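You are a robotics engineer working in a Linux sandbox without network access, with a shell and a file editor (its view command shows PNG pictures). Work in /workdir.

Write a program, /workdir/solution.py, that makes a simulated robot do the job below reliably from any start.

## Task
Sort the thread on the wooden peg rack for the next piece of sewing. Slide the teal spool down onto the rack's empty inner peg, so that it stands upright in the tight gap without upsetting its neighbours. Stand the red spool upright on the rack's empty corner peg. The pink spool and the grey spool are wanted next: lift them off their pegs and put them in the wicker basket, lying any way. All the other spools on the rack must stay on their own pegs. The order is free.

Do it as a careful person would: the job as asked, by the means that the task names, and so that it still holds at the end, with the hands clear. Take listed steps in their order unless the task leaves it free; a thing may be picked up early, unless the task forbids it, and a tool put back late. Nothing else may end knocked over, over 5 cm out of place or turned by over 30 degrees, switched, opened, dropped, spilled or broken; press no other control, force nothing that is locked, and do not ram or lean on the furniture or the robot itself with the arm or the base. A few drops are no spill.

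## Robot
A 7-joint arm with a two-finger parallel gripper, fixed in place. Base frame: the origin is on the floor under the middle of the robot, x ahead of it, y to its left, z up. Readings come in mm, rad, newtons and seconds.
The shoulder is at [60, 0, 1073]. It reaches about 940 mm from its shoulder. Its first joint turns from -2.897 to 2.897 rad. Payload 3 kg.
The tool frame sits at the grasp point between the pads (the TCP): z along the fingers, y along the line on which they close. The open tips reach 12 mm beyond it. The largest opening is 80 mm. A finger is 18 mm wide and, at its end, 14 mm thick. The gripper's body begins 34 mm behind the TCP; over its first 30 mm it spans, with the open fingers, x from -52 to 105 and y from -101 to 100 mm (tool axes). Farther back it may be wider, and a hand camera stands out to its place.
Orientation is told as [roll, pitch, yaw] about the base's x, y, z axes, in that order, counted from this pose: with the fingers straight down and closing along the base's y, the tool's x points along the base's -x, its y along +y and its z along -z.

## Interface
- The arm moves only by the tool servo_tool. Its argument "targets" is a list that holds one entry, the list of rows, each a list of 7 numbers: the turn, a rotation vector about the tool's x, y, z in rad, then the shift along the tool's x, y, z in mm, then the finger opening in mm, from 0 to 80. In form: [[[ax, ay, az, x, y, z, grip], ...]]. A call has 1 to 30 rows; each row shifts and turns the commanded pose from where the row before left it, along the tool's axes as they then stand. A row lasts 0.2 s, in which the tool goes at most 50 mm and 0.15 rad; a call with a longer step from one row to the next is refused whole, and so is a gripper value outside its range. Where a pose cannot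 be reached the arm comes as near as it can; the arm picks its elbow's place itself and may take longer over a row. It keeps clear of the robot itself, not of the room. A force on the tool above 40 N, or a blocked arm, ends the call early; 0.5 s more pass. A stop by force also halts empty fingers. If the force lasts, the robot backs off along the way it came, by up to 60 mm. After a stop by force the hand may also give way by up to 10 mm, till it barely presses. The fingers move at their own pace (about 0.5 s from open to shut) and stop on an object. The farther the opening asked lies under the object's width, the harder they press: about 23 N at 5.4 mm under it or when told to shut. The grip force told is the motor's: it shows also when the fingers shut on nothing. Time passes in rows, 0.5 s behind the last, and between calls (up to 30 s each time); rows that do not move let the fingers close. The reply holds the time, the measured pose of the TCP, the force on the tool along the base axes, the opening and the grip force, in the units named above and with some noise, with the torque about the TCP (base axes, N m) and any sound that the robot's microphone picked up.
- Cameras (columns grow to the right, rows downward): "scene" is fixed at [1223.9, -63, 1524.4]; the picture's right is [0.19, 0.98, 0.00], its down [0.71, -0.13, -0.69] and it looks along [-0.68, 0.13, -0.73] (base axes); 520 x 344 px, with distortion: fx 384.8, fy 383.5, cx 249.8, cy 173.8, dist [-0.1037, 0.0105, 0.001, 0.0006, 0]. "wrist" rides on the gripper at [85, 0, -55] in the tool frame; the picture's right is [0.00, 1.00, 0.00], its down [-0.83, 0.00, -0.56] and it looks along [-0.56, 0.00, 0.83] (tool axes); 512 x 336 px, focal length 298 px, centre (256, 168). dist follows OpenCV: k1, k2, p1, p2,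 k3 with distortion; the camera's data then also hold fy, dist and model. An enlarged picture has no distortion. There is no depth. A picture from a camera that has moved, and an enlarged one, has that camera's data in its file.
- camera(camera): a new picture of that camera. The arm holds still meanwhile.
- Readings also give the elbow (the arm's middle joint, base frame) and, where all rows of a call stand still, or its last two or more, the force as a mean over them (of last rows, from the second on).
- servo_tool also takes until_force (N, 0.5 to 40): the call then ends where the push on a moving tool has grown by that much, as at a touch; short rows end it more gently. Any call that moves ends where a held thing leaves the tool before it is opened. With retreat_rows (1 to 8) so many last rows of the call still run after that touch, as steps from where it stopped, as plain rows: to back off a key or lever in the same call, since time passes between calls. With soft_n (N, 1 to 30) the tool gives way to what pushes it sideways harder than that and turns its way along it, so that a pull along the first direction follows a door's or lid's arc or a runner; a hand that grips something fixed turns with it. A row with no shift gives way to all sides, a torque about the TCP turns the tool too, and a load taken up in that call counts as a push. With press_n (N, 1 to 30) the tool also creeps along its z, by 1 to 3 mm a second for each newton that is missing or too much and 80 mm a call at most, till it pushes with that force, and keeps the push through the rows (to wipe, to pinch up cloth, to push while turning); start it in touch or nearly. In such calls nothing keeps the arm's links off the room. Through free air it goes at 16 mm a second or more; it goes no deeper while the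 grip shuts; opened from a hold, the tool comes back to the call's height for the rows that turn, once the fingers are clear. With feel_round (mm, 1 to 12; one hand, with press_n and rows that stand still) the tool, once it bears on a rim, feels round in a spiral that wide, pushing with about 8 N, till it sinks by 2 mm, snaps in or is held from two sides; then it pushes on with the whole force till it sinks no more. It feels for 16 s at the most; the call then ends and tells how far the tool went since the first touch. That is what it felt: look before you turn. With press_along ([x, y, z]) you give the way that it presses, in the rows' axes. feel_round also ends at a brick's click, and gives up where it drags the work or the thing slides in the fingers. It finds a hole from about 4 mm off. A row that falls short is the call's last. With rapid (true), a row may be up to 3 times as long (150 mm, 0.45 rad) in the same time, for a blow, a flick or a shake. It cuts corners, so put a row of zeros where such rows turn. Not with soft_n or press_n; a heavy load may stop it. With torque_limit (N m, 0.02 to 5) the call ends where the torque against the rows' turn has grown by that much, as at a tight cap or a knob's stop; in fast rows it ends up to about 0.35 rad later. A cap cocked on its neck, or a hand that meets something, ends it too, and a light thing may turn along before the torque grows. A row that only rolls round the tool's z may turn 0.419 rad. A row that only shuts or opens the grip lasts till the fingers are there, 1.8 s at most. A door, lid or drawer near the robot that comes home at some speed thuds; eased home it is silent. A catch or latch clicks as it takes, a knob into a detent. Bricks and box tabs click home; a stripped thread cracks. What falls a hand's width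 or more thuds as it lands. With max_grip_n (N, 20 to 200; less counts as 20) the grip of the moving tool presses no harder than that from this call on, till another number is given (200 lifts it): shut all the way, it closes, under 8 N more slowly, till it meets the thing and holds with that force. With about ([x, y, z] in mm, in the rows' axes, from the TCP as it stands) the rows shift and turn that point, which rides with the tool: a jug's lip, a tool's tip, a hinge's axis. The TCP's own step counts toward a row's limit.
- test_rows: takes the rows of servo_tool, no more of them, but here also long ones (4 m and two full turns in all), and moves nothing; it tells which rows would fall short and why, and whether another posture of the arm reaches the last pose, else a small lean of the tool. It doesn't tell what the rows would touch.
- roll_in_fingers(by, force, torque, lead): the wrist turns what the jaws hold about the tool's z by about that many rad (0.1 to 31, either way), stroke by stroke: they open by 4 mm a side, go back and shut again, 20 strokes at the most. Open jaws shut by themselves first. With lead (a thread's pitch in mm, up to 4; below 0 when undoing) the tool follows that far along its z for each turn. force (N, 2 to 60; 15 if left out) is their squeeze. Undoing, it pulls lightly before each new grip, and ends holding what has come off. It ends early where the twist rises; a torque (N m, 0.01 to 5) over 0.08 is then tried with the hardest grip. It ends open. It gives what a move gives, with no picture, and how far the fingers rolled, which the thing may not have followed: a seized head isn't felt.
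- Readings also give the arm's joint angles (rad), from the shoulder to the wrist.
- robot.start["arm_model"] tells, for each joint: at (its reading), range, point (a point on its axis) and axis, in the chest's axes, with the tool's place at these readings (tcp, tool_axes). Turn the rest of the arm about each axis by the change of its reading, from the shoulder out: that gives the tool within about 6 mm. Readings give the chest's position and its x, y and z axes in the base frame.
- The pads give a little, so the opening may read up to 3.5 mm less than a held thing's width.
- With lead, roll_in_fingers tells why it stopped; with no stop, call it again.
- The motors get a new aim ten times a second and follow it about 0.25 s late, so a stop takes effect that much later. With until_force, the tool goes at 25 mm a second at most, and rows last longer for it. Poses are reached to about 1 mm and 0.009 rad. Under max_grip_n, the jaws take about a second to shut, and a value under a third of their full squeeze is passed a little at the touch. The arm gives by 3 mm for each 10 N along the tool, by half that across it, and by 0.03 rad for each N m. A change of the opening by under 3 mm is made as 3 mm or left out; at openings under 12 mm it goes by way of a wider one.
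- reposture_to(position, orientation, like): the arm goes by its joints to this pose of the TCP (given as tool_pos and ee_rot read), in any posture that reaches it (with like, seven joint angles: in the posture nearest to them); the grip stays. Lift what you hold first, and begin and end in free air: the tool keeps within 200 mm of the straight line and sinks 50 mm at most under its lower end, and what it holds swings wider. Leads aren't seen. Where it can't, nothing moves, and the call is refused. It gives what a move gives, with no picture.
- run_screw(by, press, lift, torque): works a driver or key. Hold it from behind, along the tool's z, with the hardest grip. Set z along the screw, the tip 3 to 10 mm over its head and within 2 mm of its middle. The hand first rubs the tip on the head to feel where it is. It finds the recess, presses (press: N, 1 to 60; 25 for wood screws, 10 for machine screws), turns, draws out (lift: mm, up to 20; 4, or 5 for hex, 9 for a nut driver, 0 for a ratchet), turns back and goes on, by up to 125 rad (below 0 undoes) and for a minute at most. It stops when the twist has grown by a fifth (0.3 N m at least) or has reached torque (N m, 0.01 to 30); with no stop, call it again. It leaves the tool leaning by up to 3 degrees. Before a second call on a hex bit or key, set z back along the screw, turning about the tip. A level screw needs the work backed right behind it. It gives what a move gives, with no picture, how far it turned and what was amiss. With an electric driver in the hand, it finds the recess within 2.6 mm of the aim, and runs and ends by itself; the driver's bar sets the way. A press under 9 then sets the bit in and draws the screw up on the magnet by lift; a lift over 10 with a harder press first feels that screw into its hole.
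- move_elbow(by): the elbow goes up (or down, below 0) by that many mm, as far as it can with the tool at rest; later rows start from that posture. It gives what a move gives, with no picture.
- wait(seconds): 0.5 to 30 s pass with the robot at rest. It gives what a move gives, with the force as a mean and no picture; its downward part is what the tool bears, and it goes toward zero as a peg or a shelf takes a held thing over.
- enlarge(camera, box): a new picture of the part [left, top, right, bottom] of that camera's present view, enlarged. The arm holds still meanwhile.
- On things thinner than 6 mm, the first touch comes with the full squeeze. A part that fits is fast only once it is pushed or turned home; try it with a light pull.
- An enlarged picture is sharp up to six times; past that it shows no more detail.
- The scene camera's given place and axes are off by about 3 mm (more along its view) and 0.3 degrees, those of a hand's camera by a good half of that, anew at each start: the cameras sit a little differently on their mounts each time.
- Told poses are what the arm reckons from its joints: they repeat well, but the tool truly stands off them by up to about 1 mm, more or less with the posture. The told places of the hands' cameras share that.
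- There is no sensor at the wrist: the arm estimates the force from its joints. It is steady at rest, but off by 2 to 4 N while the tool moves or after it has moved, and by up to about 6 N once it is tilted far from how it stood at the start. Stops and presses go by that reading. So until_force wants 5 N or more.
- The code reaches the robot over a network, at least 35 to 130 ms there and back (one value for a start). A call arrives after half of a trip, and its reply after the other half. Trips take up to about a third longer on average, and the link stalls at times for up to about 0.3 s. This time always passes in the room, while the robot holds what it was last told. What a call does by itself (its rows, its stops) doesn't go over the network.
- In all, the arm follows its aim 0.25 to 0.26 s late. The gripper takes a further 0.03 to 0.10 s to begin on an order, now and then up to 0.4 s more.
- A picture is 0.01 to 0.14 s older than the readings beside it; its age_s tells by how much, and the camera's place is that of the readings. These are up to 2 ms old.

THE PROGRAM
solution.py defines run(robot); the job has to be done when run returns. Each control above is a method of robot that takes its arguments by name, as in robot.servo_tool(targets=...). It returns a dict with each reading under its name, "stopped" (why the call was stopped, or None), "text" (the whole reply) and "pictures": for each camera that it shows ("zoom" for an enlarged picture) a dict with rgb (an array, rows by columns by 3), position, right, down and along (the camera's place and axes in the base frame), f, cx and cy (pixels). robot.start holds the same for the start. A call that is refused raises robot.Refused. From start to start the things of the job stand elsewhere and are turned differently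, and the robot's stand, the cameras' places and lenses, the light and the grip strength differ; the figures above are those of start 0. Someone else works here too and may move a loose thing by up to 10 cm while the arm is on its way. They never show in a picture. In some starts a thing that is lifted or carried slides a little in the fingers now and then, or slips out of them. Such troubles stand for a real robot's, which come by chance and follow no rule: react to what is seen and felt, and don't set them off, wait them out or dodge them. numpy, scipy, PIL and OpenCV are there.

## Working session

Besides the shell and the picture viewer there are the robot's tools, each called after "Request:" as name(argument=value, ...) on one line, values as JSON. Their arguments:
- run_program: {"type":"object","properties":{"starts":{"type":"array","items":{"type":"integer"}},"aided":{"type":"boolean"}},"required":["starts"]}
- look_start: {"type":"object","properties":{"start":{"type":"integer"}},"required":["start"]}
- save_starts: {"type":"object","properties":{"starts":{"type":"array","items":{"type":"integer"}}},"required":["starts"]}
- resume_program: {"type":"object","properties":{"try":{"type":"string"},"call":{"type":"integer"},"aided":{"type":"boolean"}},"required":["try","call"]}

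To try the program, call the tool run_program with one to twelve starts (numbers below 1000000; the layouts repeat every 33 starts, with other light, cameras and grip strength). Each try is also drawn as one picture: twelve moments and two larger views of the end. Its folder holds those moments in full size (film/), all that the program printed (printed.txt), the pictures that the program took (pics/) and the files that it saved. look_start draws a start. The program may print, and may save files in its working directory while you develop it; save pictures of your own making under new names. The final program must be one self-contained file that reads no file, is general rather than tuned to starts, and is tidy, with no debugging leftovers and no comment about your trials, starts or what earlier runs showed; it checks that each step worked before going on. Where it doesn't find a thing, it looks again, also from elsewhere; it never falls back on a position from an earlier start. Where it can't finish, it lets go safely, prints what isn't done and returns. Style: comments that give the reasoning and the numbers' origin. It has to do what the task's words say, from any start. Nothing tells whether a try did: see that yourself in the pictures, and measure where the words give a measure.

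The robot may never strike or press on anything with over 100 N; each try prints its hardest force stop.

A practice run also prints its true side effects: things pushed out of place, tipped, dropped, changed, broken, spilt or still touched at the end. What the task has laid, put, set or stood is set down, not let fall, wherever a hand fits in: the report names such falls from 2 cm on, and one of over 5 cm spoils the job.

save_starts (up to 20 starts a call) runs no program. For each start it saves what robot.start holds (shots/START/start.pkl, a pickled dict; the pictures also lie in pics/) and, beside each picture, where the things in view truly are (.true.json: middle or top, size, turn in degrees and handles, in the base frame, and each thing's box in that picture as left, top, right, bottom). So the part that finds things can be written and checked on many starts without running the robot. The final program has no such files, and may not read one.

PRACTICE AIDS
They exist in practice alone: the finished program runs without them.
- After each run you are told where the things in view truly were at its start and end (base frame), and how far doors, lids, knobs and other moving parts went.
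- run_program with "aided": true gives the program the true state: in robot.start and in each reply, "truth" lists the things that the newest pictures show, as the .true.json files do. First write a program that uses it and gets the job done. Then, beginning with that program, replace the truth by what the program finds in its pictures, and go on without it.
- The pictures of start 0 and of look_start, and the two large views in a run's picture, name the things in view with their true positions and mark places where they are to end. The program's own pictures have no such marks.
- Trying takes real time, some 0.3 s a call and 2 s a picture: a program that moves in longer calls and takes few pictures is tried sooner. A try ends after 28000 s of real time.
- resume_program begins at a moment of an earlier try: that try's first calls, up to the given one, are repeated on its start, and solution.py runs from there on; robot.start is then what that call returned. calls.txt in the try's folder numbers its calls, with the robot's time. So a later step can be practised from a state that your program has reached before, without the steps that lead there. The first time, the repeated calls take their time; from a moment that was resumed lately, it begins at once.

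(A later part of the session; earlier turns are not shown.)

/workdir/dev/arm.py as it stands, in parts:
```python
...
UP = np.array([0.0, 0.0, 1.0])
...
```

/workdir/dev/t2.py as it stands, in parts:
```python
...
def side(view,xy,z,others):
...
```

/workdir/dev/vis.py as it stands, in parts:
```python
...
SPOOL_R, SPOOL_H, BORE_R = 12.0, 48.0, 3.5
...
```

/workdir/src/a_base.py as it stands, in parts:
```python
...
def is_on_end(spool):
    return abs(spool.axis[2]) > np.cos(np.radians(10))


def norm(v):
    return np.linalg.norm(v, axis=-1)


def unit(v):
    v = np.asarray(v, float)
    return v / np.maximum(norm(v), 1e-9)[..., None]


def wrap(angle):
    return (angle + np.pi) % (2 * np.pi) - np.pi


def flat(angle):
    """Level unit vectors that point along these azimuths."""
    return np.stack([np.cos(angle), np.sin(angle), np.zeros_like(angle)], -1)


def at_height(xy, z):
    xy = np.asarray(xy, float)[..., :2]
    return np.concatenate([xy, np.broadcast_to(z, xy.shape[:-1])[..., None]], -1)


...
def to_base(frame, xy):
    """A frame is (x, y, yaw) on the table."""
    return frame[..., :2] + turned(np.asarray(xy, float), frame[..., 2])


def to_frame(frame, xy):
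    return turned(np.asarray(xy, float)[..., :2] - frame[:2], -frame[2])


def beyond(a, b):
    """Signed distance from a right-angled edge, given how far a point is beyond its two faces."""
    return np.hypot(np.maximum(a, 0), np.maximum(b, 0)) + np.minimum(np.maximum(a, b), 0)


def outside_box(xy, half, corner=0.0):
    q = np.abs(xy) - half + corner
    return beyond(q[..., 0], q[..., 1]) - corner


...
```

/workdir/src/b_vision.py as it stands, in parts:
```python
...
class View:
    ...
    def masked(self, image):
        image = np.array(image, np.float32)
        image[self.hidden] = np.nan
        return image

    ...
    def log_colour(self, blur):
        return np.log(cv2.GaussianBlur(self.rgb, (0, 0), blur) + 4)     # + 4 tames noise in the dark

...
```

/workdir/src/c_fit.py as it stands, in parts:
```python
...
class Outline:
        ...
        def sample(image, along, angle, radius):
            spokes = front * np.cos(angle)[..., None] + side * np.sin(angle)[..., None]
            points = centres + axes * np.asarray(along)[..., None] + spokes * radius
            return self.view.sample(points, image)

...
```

```bash
cd /workdir && sed -n 1,34p runs/007_start1/notes.txt | cut -c1-190; python3 -c "
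import json
L=json.load(open('dev/layouts.json'))
for k,v in L.items(): print(k,[round(x) for x in v['rack']],round(v['yaw'],2),[[round(x) for x in l] for l in v['loose']],[round(x) for x in v['basket'][:2]],round(v['byaw']),end=' | ' if int(k)%2==0 else '\n')
"
```

```text
0 [778, 128] -0.79 [[838, -157, 774], [595, 182, 774]] [354, 431] 123 | 1 [742, 93] -0.79 [[784, -108, 774], [518, 124, 774]] [295, 376] -40
2 [672, 93] -0.79 [[592, -8, 774], [658, -102, 774]] [353, 325] -45 | 3 [410, 540] 0.0 [[426, 414, 774], [365, 425, 774]] [20, 480] 0
4 [742, 163] -0.79 [[699, -45, 774], [637, 84, 774]] [350, 387] -45 | 5 [672, 92] -0.79 [[751, -57, 774], [604, -88, 774]] [272, 389] 146
6 [410, 540] 0.0 [[499, 374, 774], [404, 392, 774]] [6, 431] 3 | 7 [360, 590] 0.0 [[459, 432, 774], [495, 506, 774]] [11, 515] 3
8 [707, 199] -0.79 [[723, -7, 774], [684, 38, 774]] [334, 448] 145 | 9 [410, 590] 0.0 [[623, 457, 774], [248, 535, 774]] [24, 475] 0
10 [360, 540] 0.0 [[619, 497, 774], [336, 390, 774]] [53, 428] -175 | 11 [410, 590] 0.0 [[555, 469, 774], [309, 435, 774]] [90, 552] 179
12 [410, 590] 0.0 [[458, 410, 774], [374, 493, 774]] [63, 505] -178 | 13 [460, 590] 0.0 [[644, 409, 774], [553, 402, 774]] [70, 530] 0
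14 [672, 163] -0.79 [[537, 86, 774], [642, 68, 774]] [353, 396] -45 | 15 [410, 640] 0.0 [[611, 488, 774], [458, 557, 774]] [81, 531] -171
16 [410, 590] 0.0 [[669, 467, 774], [435, 501, 774]] [76, 560] -176 | 17 [410, 590] 0.0 [[655, 500, 774], [355, 673, 774]] [62, 523] 175
18 [410, 540] 0.0 [[683, 465, 774], [431, 401, 774]] [62, 457] 175 | 19 [742, 163] -0.79 [[619, 62, 774], [602, 297, 774]] [253, 516] 149
20 [707, 128] -0.79 [[667, -17, 774], [693, -58, 774]] [312, 409] 138 | 21 [410, 590] 0.0 [[469, 481, 774], [244, 673, 774]] [20, 530] 0
22 [742, 163] -0.79 [[788, -76, 774], [634, 25, 774]] [389, 417] -36 | 23 [460, 540] 0.0 [[670, 524, 774], [283, 457, 774]] [70, 480] 0
24 [460, 590] 0.0 [[649, 462, 774], [393, 502, 774]] [100, 530] 178 | 25 [460, 540] 0.0 [[572, 390, 774], [300, 616, 774]] [70, 480] 0
26 [742, 93] -0.79 [[867, -41, 774], [721, -42, 774]] [321, 362] 132 | 27 [410, 590] 0.0 [[471, 492, 774], [401, 446, 774]] [20, 530] 0
28 [742, 163] -0.79 [[730, -68, 774], [593, 172, 774]] [369, 413] 145 | 29 [672, 163] -0.79 [[824, 26, 774], [417, 177, 774]] [353, 396] -45
30 [410, 590] 0.0 [[536, 478, 774], [368, 474, 774]] [81, 534] 177 | 31 [410, 590] 0.0 [[583, 467, 774], [245, 569, 774]] [20, 530] 0
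32 [636, 128] -0.79 [[761, -82, 774], [494, 228, 774]] [318, 361] -45 | sed: can't read runs/007_start1/notes.txt: No such file or directory
```

```bash
cd /workdir && ls runs/007_start1 runs/008_start4; grep -h 'mv' runs/007_start1/printed.txt | sed -n 1,30p | cut -c1-170
```

```text
runs/007_start1:
calls.txt
film
film.png
log.pkl
pics
printed.txt
solution.py

runs/008_start4:
calls.txt
film
film.png
log.pkl
notes.txt
pics
printed.txt
solution.py
   mv 4.0 [678.5, 28.8, 1050.6] [ 0.2 -0.1  0.6] [ 0.005 -0.001  0.004] F [-1.9, 1.5, -0.5] g 80.1 0.0  []
   mv 5.4 [714.5, 64.1, 962.0] [ 0.8 -0.2  2. ] [ 0.003 -0.003 -0.   ] F [-1.0, 1.2, 0.4] g 80.1 0.1  []
   mv 8.9 [728.1, 107.0, 960.6] [0.3 0.3 0.6] [ 0.001  0.004 -0.   ] F [-0.3, 0.9, 0.1] g 80.1 0.0  []
   mv 11.1 [784.9, -106.3, 898.1] [0.9 1.7 0.1] [0.006 0.006 0.002] F [0.0, 1.0, 0.9] g 50.1 0.0  []
   mv 12.3 [784.9, -107.5, 833.6] [0.9 0.5 0.6] [ 0.004  0.004 -0.   ] F [-1.9, 0.3, 0.8] g 50.1 0.0  []
   mv 14.5 [784.8, -107.0, 793.8] [ 0.8  1.  -0.2] [ 0.004  0.004 -0.   ] F [-1.2, 0.7, 0.2] g 50.1 0.0  []
   mv 15.4 [784.8, -107.0, 793.8] [ 0.8  1.  -0.2] [ 0.004  0.004 -0.   ] F [-1.3, 0.7, 0.4] g 22.2 44.1  []
   mv 17.5 [784.4, -107.0, 889.7] [ 0.4  1.  -0.3] [ 0.004  0.004 -0.   ] F [-1.0, 0.7, -0.9] g 22.2 44.4  []
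   mv 19.7 [740.0, 61.5, 885.0] [ 0.1 -0.6  0. ] [ 0.004  0.004 -0.   ] F [-1.9, 0.6, -1.1] g 22.2 43.7  []
   mv 21.4 [740.2, 62.3, 851.9] [ 0.3  0.2 -0.1] [ 0.004  0.004 -0.   ] F [-1.0, -1.1, 0.6] g 22.2 44.7  []
   mv 25.7 [740.9, 62.8, 808.1] [1.  0.7 5.1] [ 0.004  0.004 -0.   ] F [-0.6, 0.7, 0.2] g 21.9 44.4 stopped in row 17: the force on the tool changed by as much as was ask
   mv 26.7 [739.9, 62.8, 808.1] [-1.  0.  0.] [0. 0. 0.] F [-0.2, 0.8, -0.3] g 32.1 0.0  []
   mv 28.4 [738.7, 63.1, 890.1] [-1.2  0.3  0.1] [-0.005  0.001  0.002] F [-1.6, 0.4, -1.2] g 32.1 0.0  []
   mv 30.6 [516.4, 123.3, 896.4] [-1.6 -0.7 -1.6] [-0.005 -0.008 -0.   ] F [-0.4, 1.4, -1.6] g 50.1 0.1  []
   mv 31.9 [517.2, 123.9, 831.2] [-0.8 -0.1 -1.8] [-0.004 -0.004 -0.   ] F [0.3, 0.1, 0.6] g 50.1 0.1  []
   mv 34.0 [518.1, 123.4, 792.0] [ 0.1 -0.6 -2. ] [-0.004 -0.004 -0.   ] F [-1.0, -0.8, 1.1] g 50.1 0.1  []
   mv 35.5 [517.5, 123.3, 792.0] [-0.5 -0.7 -2. ] [-0.004 -0.004 -0.   ] F [-1.5, -1.3, 0.6] g 21.9 43.8  []
   mv 37.5 [516.5, 123.4, 887.7] [-1.5 -0.6 -2.3] [-0.004 -0.004 -0.   ] F [-0.9, 0.2, 1.5] g 21.9 43.5  []
   mv 39.7 [686.5, 179.4, 883.9] [-1.  -0.1 -1.1] [-0.004 -0.004 -0.   ] F [-2.0, 0.8, -0.1] g 21.9 44.1  []
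   mv 41.4 [686.4, 179.5, 850.9] [-1.1 -0.  -1.1] [-0.004 -0.004 -0.   ] F [-0.4, 0.1, 0.7] g 21.9 43.4  []
   mv 45.7 [687.5, 179.2, 806.2] [-0.  -0.3  3.2] [-0.004 -0.004 -0.   ] F [-2.4, 0.3, 0.8] g 21.9 42.8 stopped in row 17: the force on the tool changed by as much as was
   mv 46.5 [687.5, 179.2, 806.1] [ 0.   0.  -0.1] [0. 0. 0.] F [-2.3, 0.4, -0.1] g 31.8 0.1  []
   mv 48.3 [686.3, 178.7, 890.0] [-1.2 -0.5  0. ] [-0.004 -0.004 -0.   ] F [-2.3, -0.2, -1.0] g 31.8 0.1  []
   mv 49.3 [654.3, 146.8, 912.6] [-0.7 -0.2  0.6] [ 0.006 -0.004  0.002] F [-1.6, -0.3, 1.1] g 31.8 0.0  []
   mv 50.5 [654.8, 145.8, 847.6] [-0.2 -0.2  0.6] [ 0.005 -0.002  0.002] F [-1.4, 0.5, 1.8] g 31.8 0.1  []
   mv 52.7 [654.6, 146.2, 807.4] [-0.4  0.2 -0.6] [ 0.004 -0.001  0.002] F [0.7, 0.8, -0.1] g 31.8 0.1  []
   mv 53.6 [654.6, 146.2, 807.6] [-0.4  0.2 -0.4] [ 0.004 -0.001  0.002] F [0.9, 0.9, 0.0] g 22.2 43.9  []
   mv 55.4 [654.3, 145.6, 889.6] [-0.7 -0.4 -0.4] [0.003 0.    0.002] F [-1.0, 0.5, -0.2] g 22.2 44.0  []
   mv 56.5 [653.9, 146.8, 938.9] [-1.1 -0.2 -1.1] [0.003 0.    0.002] F [-2.9, 0.1, -0.6] g 22.2 44.1  []
   mv 59.9 [337.3, 388.2, 1050.5] [-1.3 -0.8  0.5] [-0.003 -0.004  0.003] F [0.2, 0.6, -1.0] g 22.2 43.9  []
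```

```bash
cd /workdir && cat > solution.py <<'E'
import numpy as np, pickle
def run(robot):
    print(robot.start.keys())
    r=robot.test_rows(targets=[[[0,0,0,-100,0,100,80],[0,0,0,0,0,100,80]]]); print({k:v for k,v in r.items() if k!='pictures'})
    r=robot.test_rows(targets=[[[0,0,0,-100,0,100,80],[0,0,0,-400,0,100,80]]]); print({k:v for k,v in r.items() if k!='pictures'})
    r=robot.test_rows(targets=[[[0,0,3.0,0,0,0,80]]]); print({k:v for k,v in r.items() if k!='pictures'})
    r=robot.test_rows(targets=[[[0,0,-3.0,0,0,0,80]]]); print({k:v for k,v in r.items() if k!='pictures'})
    r=robot.servo_tool(targets=[[[0,0,0,-40,0,0,80]]*13]); print(r['tool_pos'],r['ee_rot'],r['stopped'],r['text'][-250:])
    r=robot.servo_tool(targets=[[[0,0,0,40,0,0,80]]*5]); print(r['tool_pos'],r['ee_rot'],r['stopped'])
E
```

```text
(no output)
```

Request:
run_program(starts=[1])

```text
start 1: the program ran to its end; ended at 5 s after 6 calls; force stops 0; side effects: none; picture: runs/009_start1/film.png
truly, at the start (base frame, mm): thread spool middle [784.0, -108.0, 774.0], turned -164.0 degrees; front free rack peg top [740.0, 62.0, 764.0], turned -45.0 degrees; thread spool middle [518.0, 124.0, 774.0], turned -73.0 degrees; back free rack peg top [688.0, 179.0, 764.0], turned -45.0 degrees; thread spool middle [655.0, 147.0, 788.0], turned -165.0 degrees; sewing basket middle [295.0, 376.0, 800.0], turned -40.0 degrees; thread spool middle [797.0, 5.0, 788.0], turned 35.0 degrees; thread spool middle [712.0, 90.0, 788.0], turned -85.0 degrees; thread spool middle [769.0, 34.0, 788.0], turned -5.0 degrees; thread spool middle [300.0, 351.0, 782.0], turned -83.0 degrees; thread spool middle [264.0, 417.0, 782.0], turned -130.0 degrees
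truly, at the end (base frame, mm): thread spool middle [784.0, -108.0, 774.0], turned -164.0 degrees; front free rack peg top [740.0, 62.0, 764.0], turned -45.0 degrees; thread spool middle [518.0, 124.0, 774.0], turned -73.0 degrees; back free rack peg top [688.0, 179.0, 764.0], turned -45.0 degrees; thread spool middle [655.0, 147.0, 788.0], turned -165.0 degrees; sewing basket middle [295.0, 376.0, 800.0], turned -40.0 degrees; thread spool middle [797.0, 5.0, 788.0], turned 35.0 degrees; thread spool middle [712.0, 90.0, 788.0], turned -85.0 degrees; thread spool middle [769.0, 34.0, 788.0], turned -5.0 degrees; length dial middle [715.0, 655.0, 993.0], turned to 110.0 degrees (shut 0.0, open 220.0); tailors chalk middle [630.0, 371.0, 753.0], turned -20.0 degrees; thread spool middle [300.0, 351.0, 782.0], turned -83.0 degrees; pattern dial middle [706.0, 646.0, 900.0], turned to 0.0 degrees (shut 0.0, open 280.0); handwheel middle [808.0, 638.0, 990.0], turned to -0.0 degrees (shut 0.0, open 360.0)
truly, parts that move: handwheel turns from 0 (shut) to 360 (open) degrees: -0 at the start, -0 to -0 on the way, -0 at the end; speed pedal turns from 0 (shut) to 8 (open) degrees: -0 at the start, -0 to -0 on the way, -0 at the end; length dial turns from 0 (shut) to 220 (open) degrees: 110 at the start, 110 to 110 on the way, 110 at the end; pattern dial turns from 0 (shut) to 280 (open) degrees: 0 at the start, 0 to 0 on the way, 0 at the end
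dict_keys(['stopped', 'text', 't', 'tool_pos', 'ee_rot', 'force', 'torque', 'grip_width', 'grip_force', 'joint angles', 'elbow', 'chest position', 'chest axes', 'pictures', 'arm_model'])
{'stopped': None, 'text': 'every row is in reach', 'every row is in reach': ''}
{'stopped': None, 'text': 'would fall short: row 2 (row 2: the arm is stretched; short by 59.0 mm and 0.0 rad; no clear posture reaches the last pose from here)', 'would fall short': 'row 2 (row 2: the arm is stretched; short by 59.0 mm and 0.0 rad; no clear posture reaches the last pose from here)'}
{'stopped': None, 'text': "would fall short: row 1 (row 1: the arm would meet the robot's body; short by 0.0 mm and 1.431 rad; another posture of the arm reaches the last pose)", 'would fall short': "row 1 (row 1: the arm would meet the robot's body; short by 0.0 mm and 1.431 rad; another posture of the arm reaches the last pose)"}
{'stopped': None, 'text': 'every row is in reach', 'every row is in reach': ''}
[712.4, 355.8, 1162.4] [0.0, 0.0, 0.0] None d as far as the arm can: row 10 (row 10: the arm is stretched; short by 21.0 mm and 0.0 rad)
joints allow a turn about the tool's z of: [1.571, -4.189]
chest position: [0.1, 0.2, 1073.0]
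chest axes: [[1.0, 0.0, 0.0], [0.0, 1.0, 0.0], [0.0, 0.0, 1.0]]
[511.7, 355.9, 1162.6] [0.0, -0.002, 0.002] None
```

```bash
cd /workdir && cat > src/d_arm.py <<'E'
# ------------------------------------------------------------------------------------------------
# The hand and its moves
#
# A pose is (x, y, z, heading, lean). The heading is the azimuth of the hand's camera side; a
# positive lean lifts that side. The fingers always close along a level line.
# ------------------------------------------------------------------------------------------------
SHOULDER = np.array([60.0, 0.0, 1073.0])
CAMERA = np.array([85.0, 0.0, -55.0])       # in the tool's frame
DOWNWARD = np.diag([-1.0, 1.0, -1.0])       # the tool's axes at a reading of zero
TIP = 12.0                                  # the fingertips, beyond the TCP
TOUCH_N = 6.0                               # just over the error of the force estimate
TRAVEL_Z = 940.0                            # an empty hand at any lean clears the basket's rim


class Setback(Exception):
    """A step did not go as planned. The hand has to clear off and look again."""


def make_pose(position, heading, lean=0.0):
    """Poses from their parts, which may be arrays."""
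    parts = np.broadcast_arrays(*np.moveaxis(np.asarray(position, float), -1, 0), heading, lean)
    return np.stack(parts, -1)


def raised(pose, by):
    return pose + np.array([0, 0, by, 0, 0])


def tool_axes(poses):
    out, lean = flat(poses[..., 3]), poses[..., 4:]
    x, z = out * np.cos(lean) + UP * np.sin(lean), out * np.sin(lean) - UP * np.cos(lean)
    return np.stack([x, np.cross(z, x), z], -1)


def carried(poses, points):
    """Points of the tool's frame, in the base frame at each of these poses."""
    return poses[..., None, :3] + points @ tool_axes(poses).swapaxes(-1, -2)


def wrist_roll(poses):
    """The heading as seen from the shoulder, unwound to where the last joint has its range."""
    bearing = np.arctan2(poses[..., 1] - SHOULDER[1], poses[..., 0] - SHOULDER[0])
    return (poses[..., 3] - bearing - np.radians(45)) % (2 * np.pi) + np.radians(45)


def ease(poses):
    """How well the arm reaches these poses, in mm to spare; a degree of roll counts as 1 mm."""
    z = tool_axes(poses)[..., 2]
    out = poses[..., :3] - SHOULDER
    # The arm's wrist lies 207 mm behind the TCP and 88 mm off the tool's axis, toward the shoulder.
    stretch = norm(out - 207 * z - 88 * unit(out - z * np.sum(out * z, -1, keepdims=True)))
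    roll = 145 - np.abs(np.degrees(wrist_roll(poses)) - 225)
    return np.minimum(np.minimum(700 - stretch, stretch - 260), roll)


def between(start, goal, step):
    """Poses along a straight move, at most `step` mm and 0.12 rad apart, the start left out."""
    goal = goal.copy()
    swing = np.arctan2(*(goal[:2] - SHOULDER[:2])[::-1]) - np.arctan2(*(start[:2] - SHOULDER[:2])[::-1])
    goal[3] = start[3] + wrap(swing) + wrist_roll(goal) - wrist_roll(start)
    count = int(max(norm(goal[:3] - start[:3]) / step, norm(goal[3:] - start[3:]) / 0.12)) + 1
    return np.linspace(start, goal, count + 1)[1:]


def box_points(x, y, z, step):
    """Points on the faces of a box."""
    sides = [np.linspace(low, high, int((high - low) / step) + 2) for low, high in (x, y, z)]
    points = np.stack(np.meshgrid(*sides), -1).reshape(-1, 3)
    return points[((points == points.min(0)) | (points == points.max(0))).any(1)]


def finger_points(opening, side):
    """A finger is 18 mm wide and 14 mm thick at the pad, and thickens to 26 mm at the hand's body."""
    points = box_points((-9, 9), (0, 1), (-34, TIP), 7)
    thickness = np.interp(points[:, 2], (-34, -6), (26, 14))
    points[:, 1] = side * (opening / 2 + points[:, 1] * thickness)
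    return points


# The housing, the box at its back, the camera with its bracket, and the arm's last link.
HAND_BODY = np.vstack([box_points((-25, 25), (-102, 102), (-100, -34), 14),
                       box_points((-53, -25), (-18, 18), (-90, -36), 14),
                       box_points((73, 95), (-15, 15), (-70, -46), 14),
                       box_points((25, 109), (-15, 15), (-100, -67), 14),
                       box_points((-50, 50), (-50, 50), (-200, -100), 30)])


def hand_points(opening):
    return np.vstack([HAND_BODY, finger_points(opening, -1), finger_points(opening, 1)])


def spool_points(spool):
    """Points on a spool's sides and in the middle of its ends."""
    across = np.linalg.svd(spool.axis[None])[2][1:]
    ring = SPOOL_R * flat(np.linspace(0, 2 * np.pi, 12, endpoint=False))[:, :2] @ across
    spine = spool.centre + np.linspace(-SPOOL_H / 2, SPOOL_H / 2, 5)[:, None] * spool.axis
    return (spine[:, None] + np.vstack([ring, np.zeros(3)])).reshape(-1, 3)


class Arm:
    """Turns poses into rows, and keeps the latest readings."""

    def __init__(self, robot):
        self.robot = robot
        self.read(robot.start)
        self.aim = self.position, self.axes     # the commanded pose, from which rows count
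        self.opening = min(self.width, 80.0)

    def read(self, reply):
        self.position = np.array(reply["tool_pos"], float)
        self.axes = Rotation.from_euler("xyz", reply["ee_rot"]).as_matrix() @ DOWNWARD
        self.width = reply["grip_width"]

    @property
    def pose(self):
        x, y, z = self.axes.T
        return make_pose(self.position, np.arctan2(y[0], -y[1]), np.arctan2(x[2], -z[2]))

    @property
    def holding(self):
        """Shut on something as thick as a spool, of which the pads give up to 3.5 mm."""
        return self.opening == 0 and 2 * THREAD_R - 3.5 < self.width < 2 * SPOOL_R + 2

    def rows(self, places):
        rows, (position, axes) = [], self.aim
        for next_position, next_axes in places:
            turn = Rotation.from_matrix(axes.T @ next_axes).as_rotvec()
            rows.append([*turn.tolist(), *((next_position - position) @ axes).tolist(), self.opening])
            position, axes = next_position, next_axes
        return rows

    def send(self, places, **options):
        """Moves through these (position, axes). Tells whether the arm got there unhindered."""
        for first in range(0, len(places), 30):
            batch = places[first:first + 30]
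            reply = self.robot.servo_tool(targets=[self.rows(batch)], **options)
            self.read(reply)
            position, axes = batch[-1]
            twist = Rotation.from_matrix(axes.T @ self.axes).magnitude()
            if reply["stopped"] or norm(position - self.position) > 6 or twist > 0.04:
                self.aim = self.position, self.axes     # rows now count from where it stopped
                return False
            # Half of each small miss is put down to the aim, so that none builds up.
            self.aim = (position + self.position) / 2, axes
        return True

    def follow(self, poses, **options):
        return self.send([(pose[:3], tool_axes(pose)) for pose in poses], **options)

    def move(self, pose, step=30):
        if not self.follow(between(self.pose, pose, step)):
            raise Setback("the arm did not get where it was sent")

    def shift(self, offset, step, **options):
        """Moves by an offset, without turning."""
        position, axes = self.aim
        count = int(norm(offset) / step) + 1
        return self.send([(position + offset * (k + 1) / count, axes) for k in range(count)], **options)

    def feel_down(self, distance):
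        """Goes down slowly. Tells whether it touched something before the end."""
        return not self.shift(-UP * distance, 4, until_force=TOUCH_N)

    def jaws(self, opening):
        self.opening = float(opening)
        self.send([self.aim])

    def route(self, pose):
        """Waypoints to a pose: up, across and down, or straight there if it is close by."""
        here = self.pose
        if norm(pose[:2] - here[:2]) < 15 and norm(wrap(pose[3:] - here[3:])) < 0.1:
            return [pose]
        return [raised(end, max(TRAVEL_Z - end[2], 0)) for end in (here, pose)] + [pose]

    def travel(self, pose):
        start, poses = self.pose, []
        for waypoint in self.route(pose):
            if np.abs(waypoint - start).max() > 0.01:
                poses.extend(between(start, waypoint, 35))
                start = waypoint
        if not self.follow(poses):
            raise Setback("the arm did not get where it was sent")

    def reaches(self, waypoints):
        """Asks the robot whether it could go through these poses."""
        start, poses = self.pose, []
        for waypoint in waypoints:
            steps = between(start, waypoint, 50)
            poses.extend(steps[::-6][::-1])     # long rows are allowed here, but only 30 of them
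            start = waypoint
        rows = self.rows([(pose[:3], tool_axes(pose)) for pose in poses])
        return "would fall short" not in self.robot.test_rows(targets=[rows])["text"]
E
cat > src/e_world.py <<'E'
# ------------------------------------------------------------------------------------------------
# What stands on the table, and where the hand fits in between
# ------------------------------------------------------------------------------------------------
CELL, MAP_HALF = 5.0, 1050.0        # the map of bare table covers all that the arm reaches
CLUTTER_TOP = TABLE_Z + 40          # taken for all small things of unknown kind; the pedal has 35


class World:
    """The rack, the basket, the spools, and where the table has been seen to be bare."""

    def __init__(self):
        self.rack = self.basket = None
        self.spools = {}            # by name for those to be sorted, else by place
        self.table_colour = None    # in log RGB
        axis = np.arange(-MAP_HALF, MAP_HALF + 1, CELL)
        self.cells = np.stack(np.meshgrid(axis, axis, indexing="ij"), -1)
        self.bare = np.zeros(self.cells.shape[:2], bool)

    def peg(self, index):
        return to_base(self.rack, PEGS[index])

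    def peg_under(self, spool):
        """The index of the peg on which a spool is seated, or None."""
        seats = at_height(to_base(self.rack, PEGS), BOARD_Z + SPOOL_H / 2)
        gaps = norm(seats - spool.centre)
        return int(gaps.argmin()) if gaps.min() < 3 and is_on_end(spool) else None

    def outside_basket(self, xy):
        return outside_box(to_frame(self.basket, xy), BASKET_HALF, BASKET_CORNER)

    def support(self, xy):
        if outside_box(to_frame(self.rack, xy), BOARD_HALF) < 0:
            return BOARD_Z
        return BASKET_FLOOR if self.outside_basket(xy) < 0 else TABLE_Z

    def others(self, name):
        return [spool for key, spool in self.spools.items() if key != name]

    def note_bare(self, view):
        """Whatever stands on the table hides it there from every side, so one glimpse is enough."""
        gap = view.log_colour(1.0) - self.table_colour
        brightness = gap.mean(2)
        like_table = (norm(gap - brightness[..., None]) < 0.085) & (np.abs(brightness + 0.1) < 0.6)
        cells = at_height(self.cells, TABLE_Z)
        near = norm(cells - view.position) < 650        # from farther off, small things blur away
        self.bare |= near & (view.sample(cells, view.masked(like_table)) > 0.8)

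    def clutter(self, name):
        """A function giving the distance to all that is neither bare table nor a known thing."""
        known = np.min([gap for gap, _ in self.prisms(self.cells, None)], axis=0) < 15
        free = self.bare | known
        if name in self.spools:     # it may have hidden the table around it in every picture
            free |= norm(self.cells - self.spools[name].centre[:2]) < SPOOL_H
        free = ~ndimage.binary_opening(~free, np.ones((2, 2)))      # specks are noise
        distances = CELL * (ndimage.distance_transform_edt(free) - ndimage.distance_transform_edt(~free))
        return lambda xy: ndimage.map_coordinates(
            distances, np.moveaxis(xy[..., :2] + MAP_HALF, -1, 0) / CELL, order=1, mode="nearest")

    def prisms(self, points, name):
        """All known things but one spool, as (level distance of the points, height of the top).

        The hand comes and goes straight from above, so what is under a top does not matter.
        """
        xy = points[..., :2]
        yield outside_box(to_frame(self.rack, xy), BOARD_HALF), BOARD_Z
        seated = {self.peg_under(spool) for spool in self.others(name)}
        for index in set(range(len(PEGS))) - seated:
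            yield norm(xy - self.peg(index)) - PEG_R, PEG_TOP
        for spool in self.others(name):
            half = spool.axis[:2] * SPOOL_H / 2
            offset = xy - spool.centre[:2]
            along = np.clip(offset @ half / max(half @ half, 1e-6), -1, 1)
            yield norm(offset - along[..., None] * half) - SPOOL_R, spool_points(spool)[:, 2].max()
        outside = self.outside_basket(xy)
        yield outside, BASKET_FLOOR
        for drop in (0, 50):        # the sloping wall as two steps
            half = (BASKET_WALL + BASKET_TAPER * (drop + 50)) / 2
            yield np.abs(outside + half) - half, BASKET_RIM - drop

    def clearance(self, points, name):
        """The least distance of each set of points from the table and all known things but one."""
        z = points[..., 2]
        gaps = z - TABLE_Z
        for gap, top in self.prisms(points, name):
            gaps = np.minimum(gaps, beyond(gap, z - top))
        return gaps.min(-1)

    def room(self, points, name, clutter):
        """Clearance, and a rating that also shuns clutter. More than 20 mm is no further gain."""
        clearance = self.clearance(points, name)
        unknown = beyond(clutter(points), points[..., 2] - CLUTTER_TOP).min(-1)
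        return clearance, np.minimum(clearance, 20) + 0.4 * np.clip(unknown, -20, 20)

    def exposure(self, xy, name, clutter):
        """Grows near other things and the table's edge, where a falling spool would do harm."""
        gaps = [gap for gap, top in self.prisms(xy, name) if top > BASKET_FLOOR]
        near = np.exp(-np.maximum(gaps, 0) / 25).sum(0)
        return near + 4 * np.exp(-np.maximum(clutter(xy), 0) / 35)


GRIP_DEPTH = 4.0        # the TCP under a spool's top: deeper, and the camera would lose its bore
TIGHT_OPENING = 32.0    # leaves 4 mm to the spool, and 4 mm to its neighbour in the other row
WIDE_OPENING = 50.0
LEAST_ROOM = 2.0
HEADINGS = np.radians(np.arange(0, 360, 10))
# Leans at which a spool can be stood on the table: beyond them the camera or the housing is too low.
STANDING_LEANS = np.radians((-46, 60))


def ranked(poses, rating, allowed, most=8):
    order = np.argsort(-rating)
    return poses[order[allowed[order]][:most]]


def turning(poses, now):
    return np.abs(wrist_roll(poses) - wrist_roll(now))


def plan_views(world, target, height, now, clutter):
    """Poses from which the wrist camera has the target in its middle, the handiest first."""
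    headings = world.rack[2] + HEADINGS
    # The camera looks back under the hand, by 0.56 for each 0.83 down.
    cameras = target + UP * height + flat(headings) * height * 0.56 / 0.83
    poses = make_pose(cameras - flat(headings) * CAMERA[0] + UP * CAMERA[2], headings)
    clearance, _ = world.room(carried(poses, hand_points(80)), None, clutter)
    # The sewing machine towers behind the rack, so the hand keeps to the robot's side of it.
    this_side = to_frame(world.rack, cameras)[:, 1] < max(to_frame(world.rack, target)[1], 0) + 60
    allowed = (clearance > 25) & (ease(poses) > 0) & this_side
    return ranked(poses, -turning(poses, now), allowed, len(poses))


def plan_grasps(world, name, now):
    """Poses and the opening for taking a spool, the best first."""
    spool = world.spools[name]
    top = spool.centre + spool.axis * (SPOOL_H / 2 - GRIP_DEPTH)
    if spool.axis[2] > np.cos(np.radians(10)):
        leans = np.radians([0, -6, 6, -12, 12, -18, 18])
        poses = make_pose(top, world.rack[2] + HEADINGS[:, None], leans).reshape(-1, 5)
        merit = -30 * np.abs(poses[:, 4])
    else:
        # The fingers close across the axis, near the top or in the middle. They may have to stay
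        # a little above the axis to keep clear of what the spool lies on.
        places = np.array([top - 4 * spool.axis, spool.centre])[:, None] + UP * np.c_[[0, 3, 6, 8]]
        headings = np.arctan2(spool.axis[1], spool.axis[0]) + np.array([0, np.pi])
        poses = make_pose(places.reshape(-1, 1, 1, 3), headings[:, None],
                          np.radians(np.arange(-30, 61, 5))).reshape(-1, 5)
        held = in_hand(spool, poses[:, :3], tool_axes(poses))
        merit = 30 * can_stand(held) - 5 * np.abs(poses[:, 4]) - 0.5 * np.abs(
            np.cross(held.centre, held.axis)[:, 1])
    clutter = world.clutter(name)
    merit = merit + 0.2 * np.minimum(ease(poses), 20) - turning(poses, now)
    for opening, least in ((WIDE_OPENING, 6.0), (TIGHT_OPENING, LEAST_ROOM)):
        clearance, rating = world.room(carried(poses, hand_points(opening)), name, clutter)
        allowed = (clearance > least) & (ease(poses) > 0)
        yield from ((pose, opening) for pose in ranked(poses, rating + merit, allowed))
E
```

```text
(no output)
```

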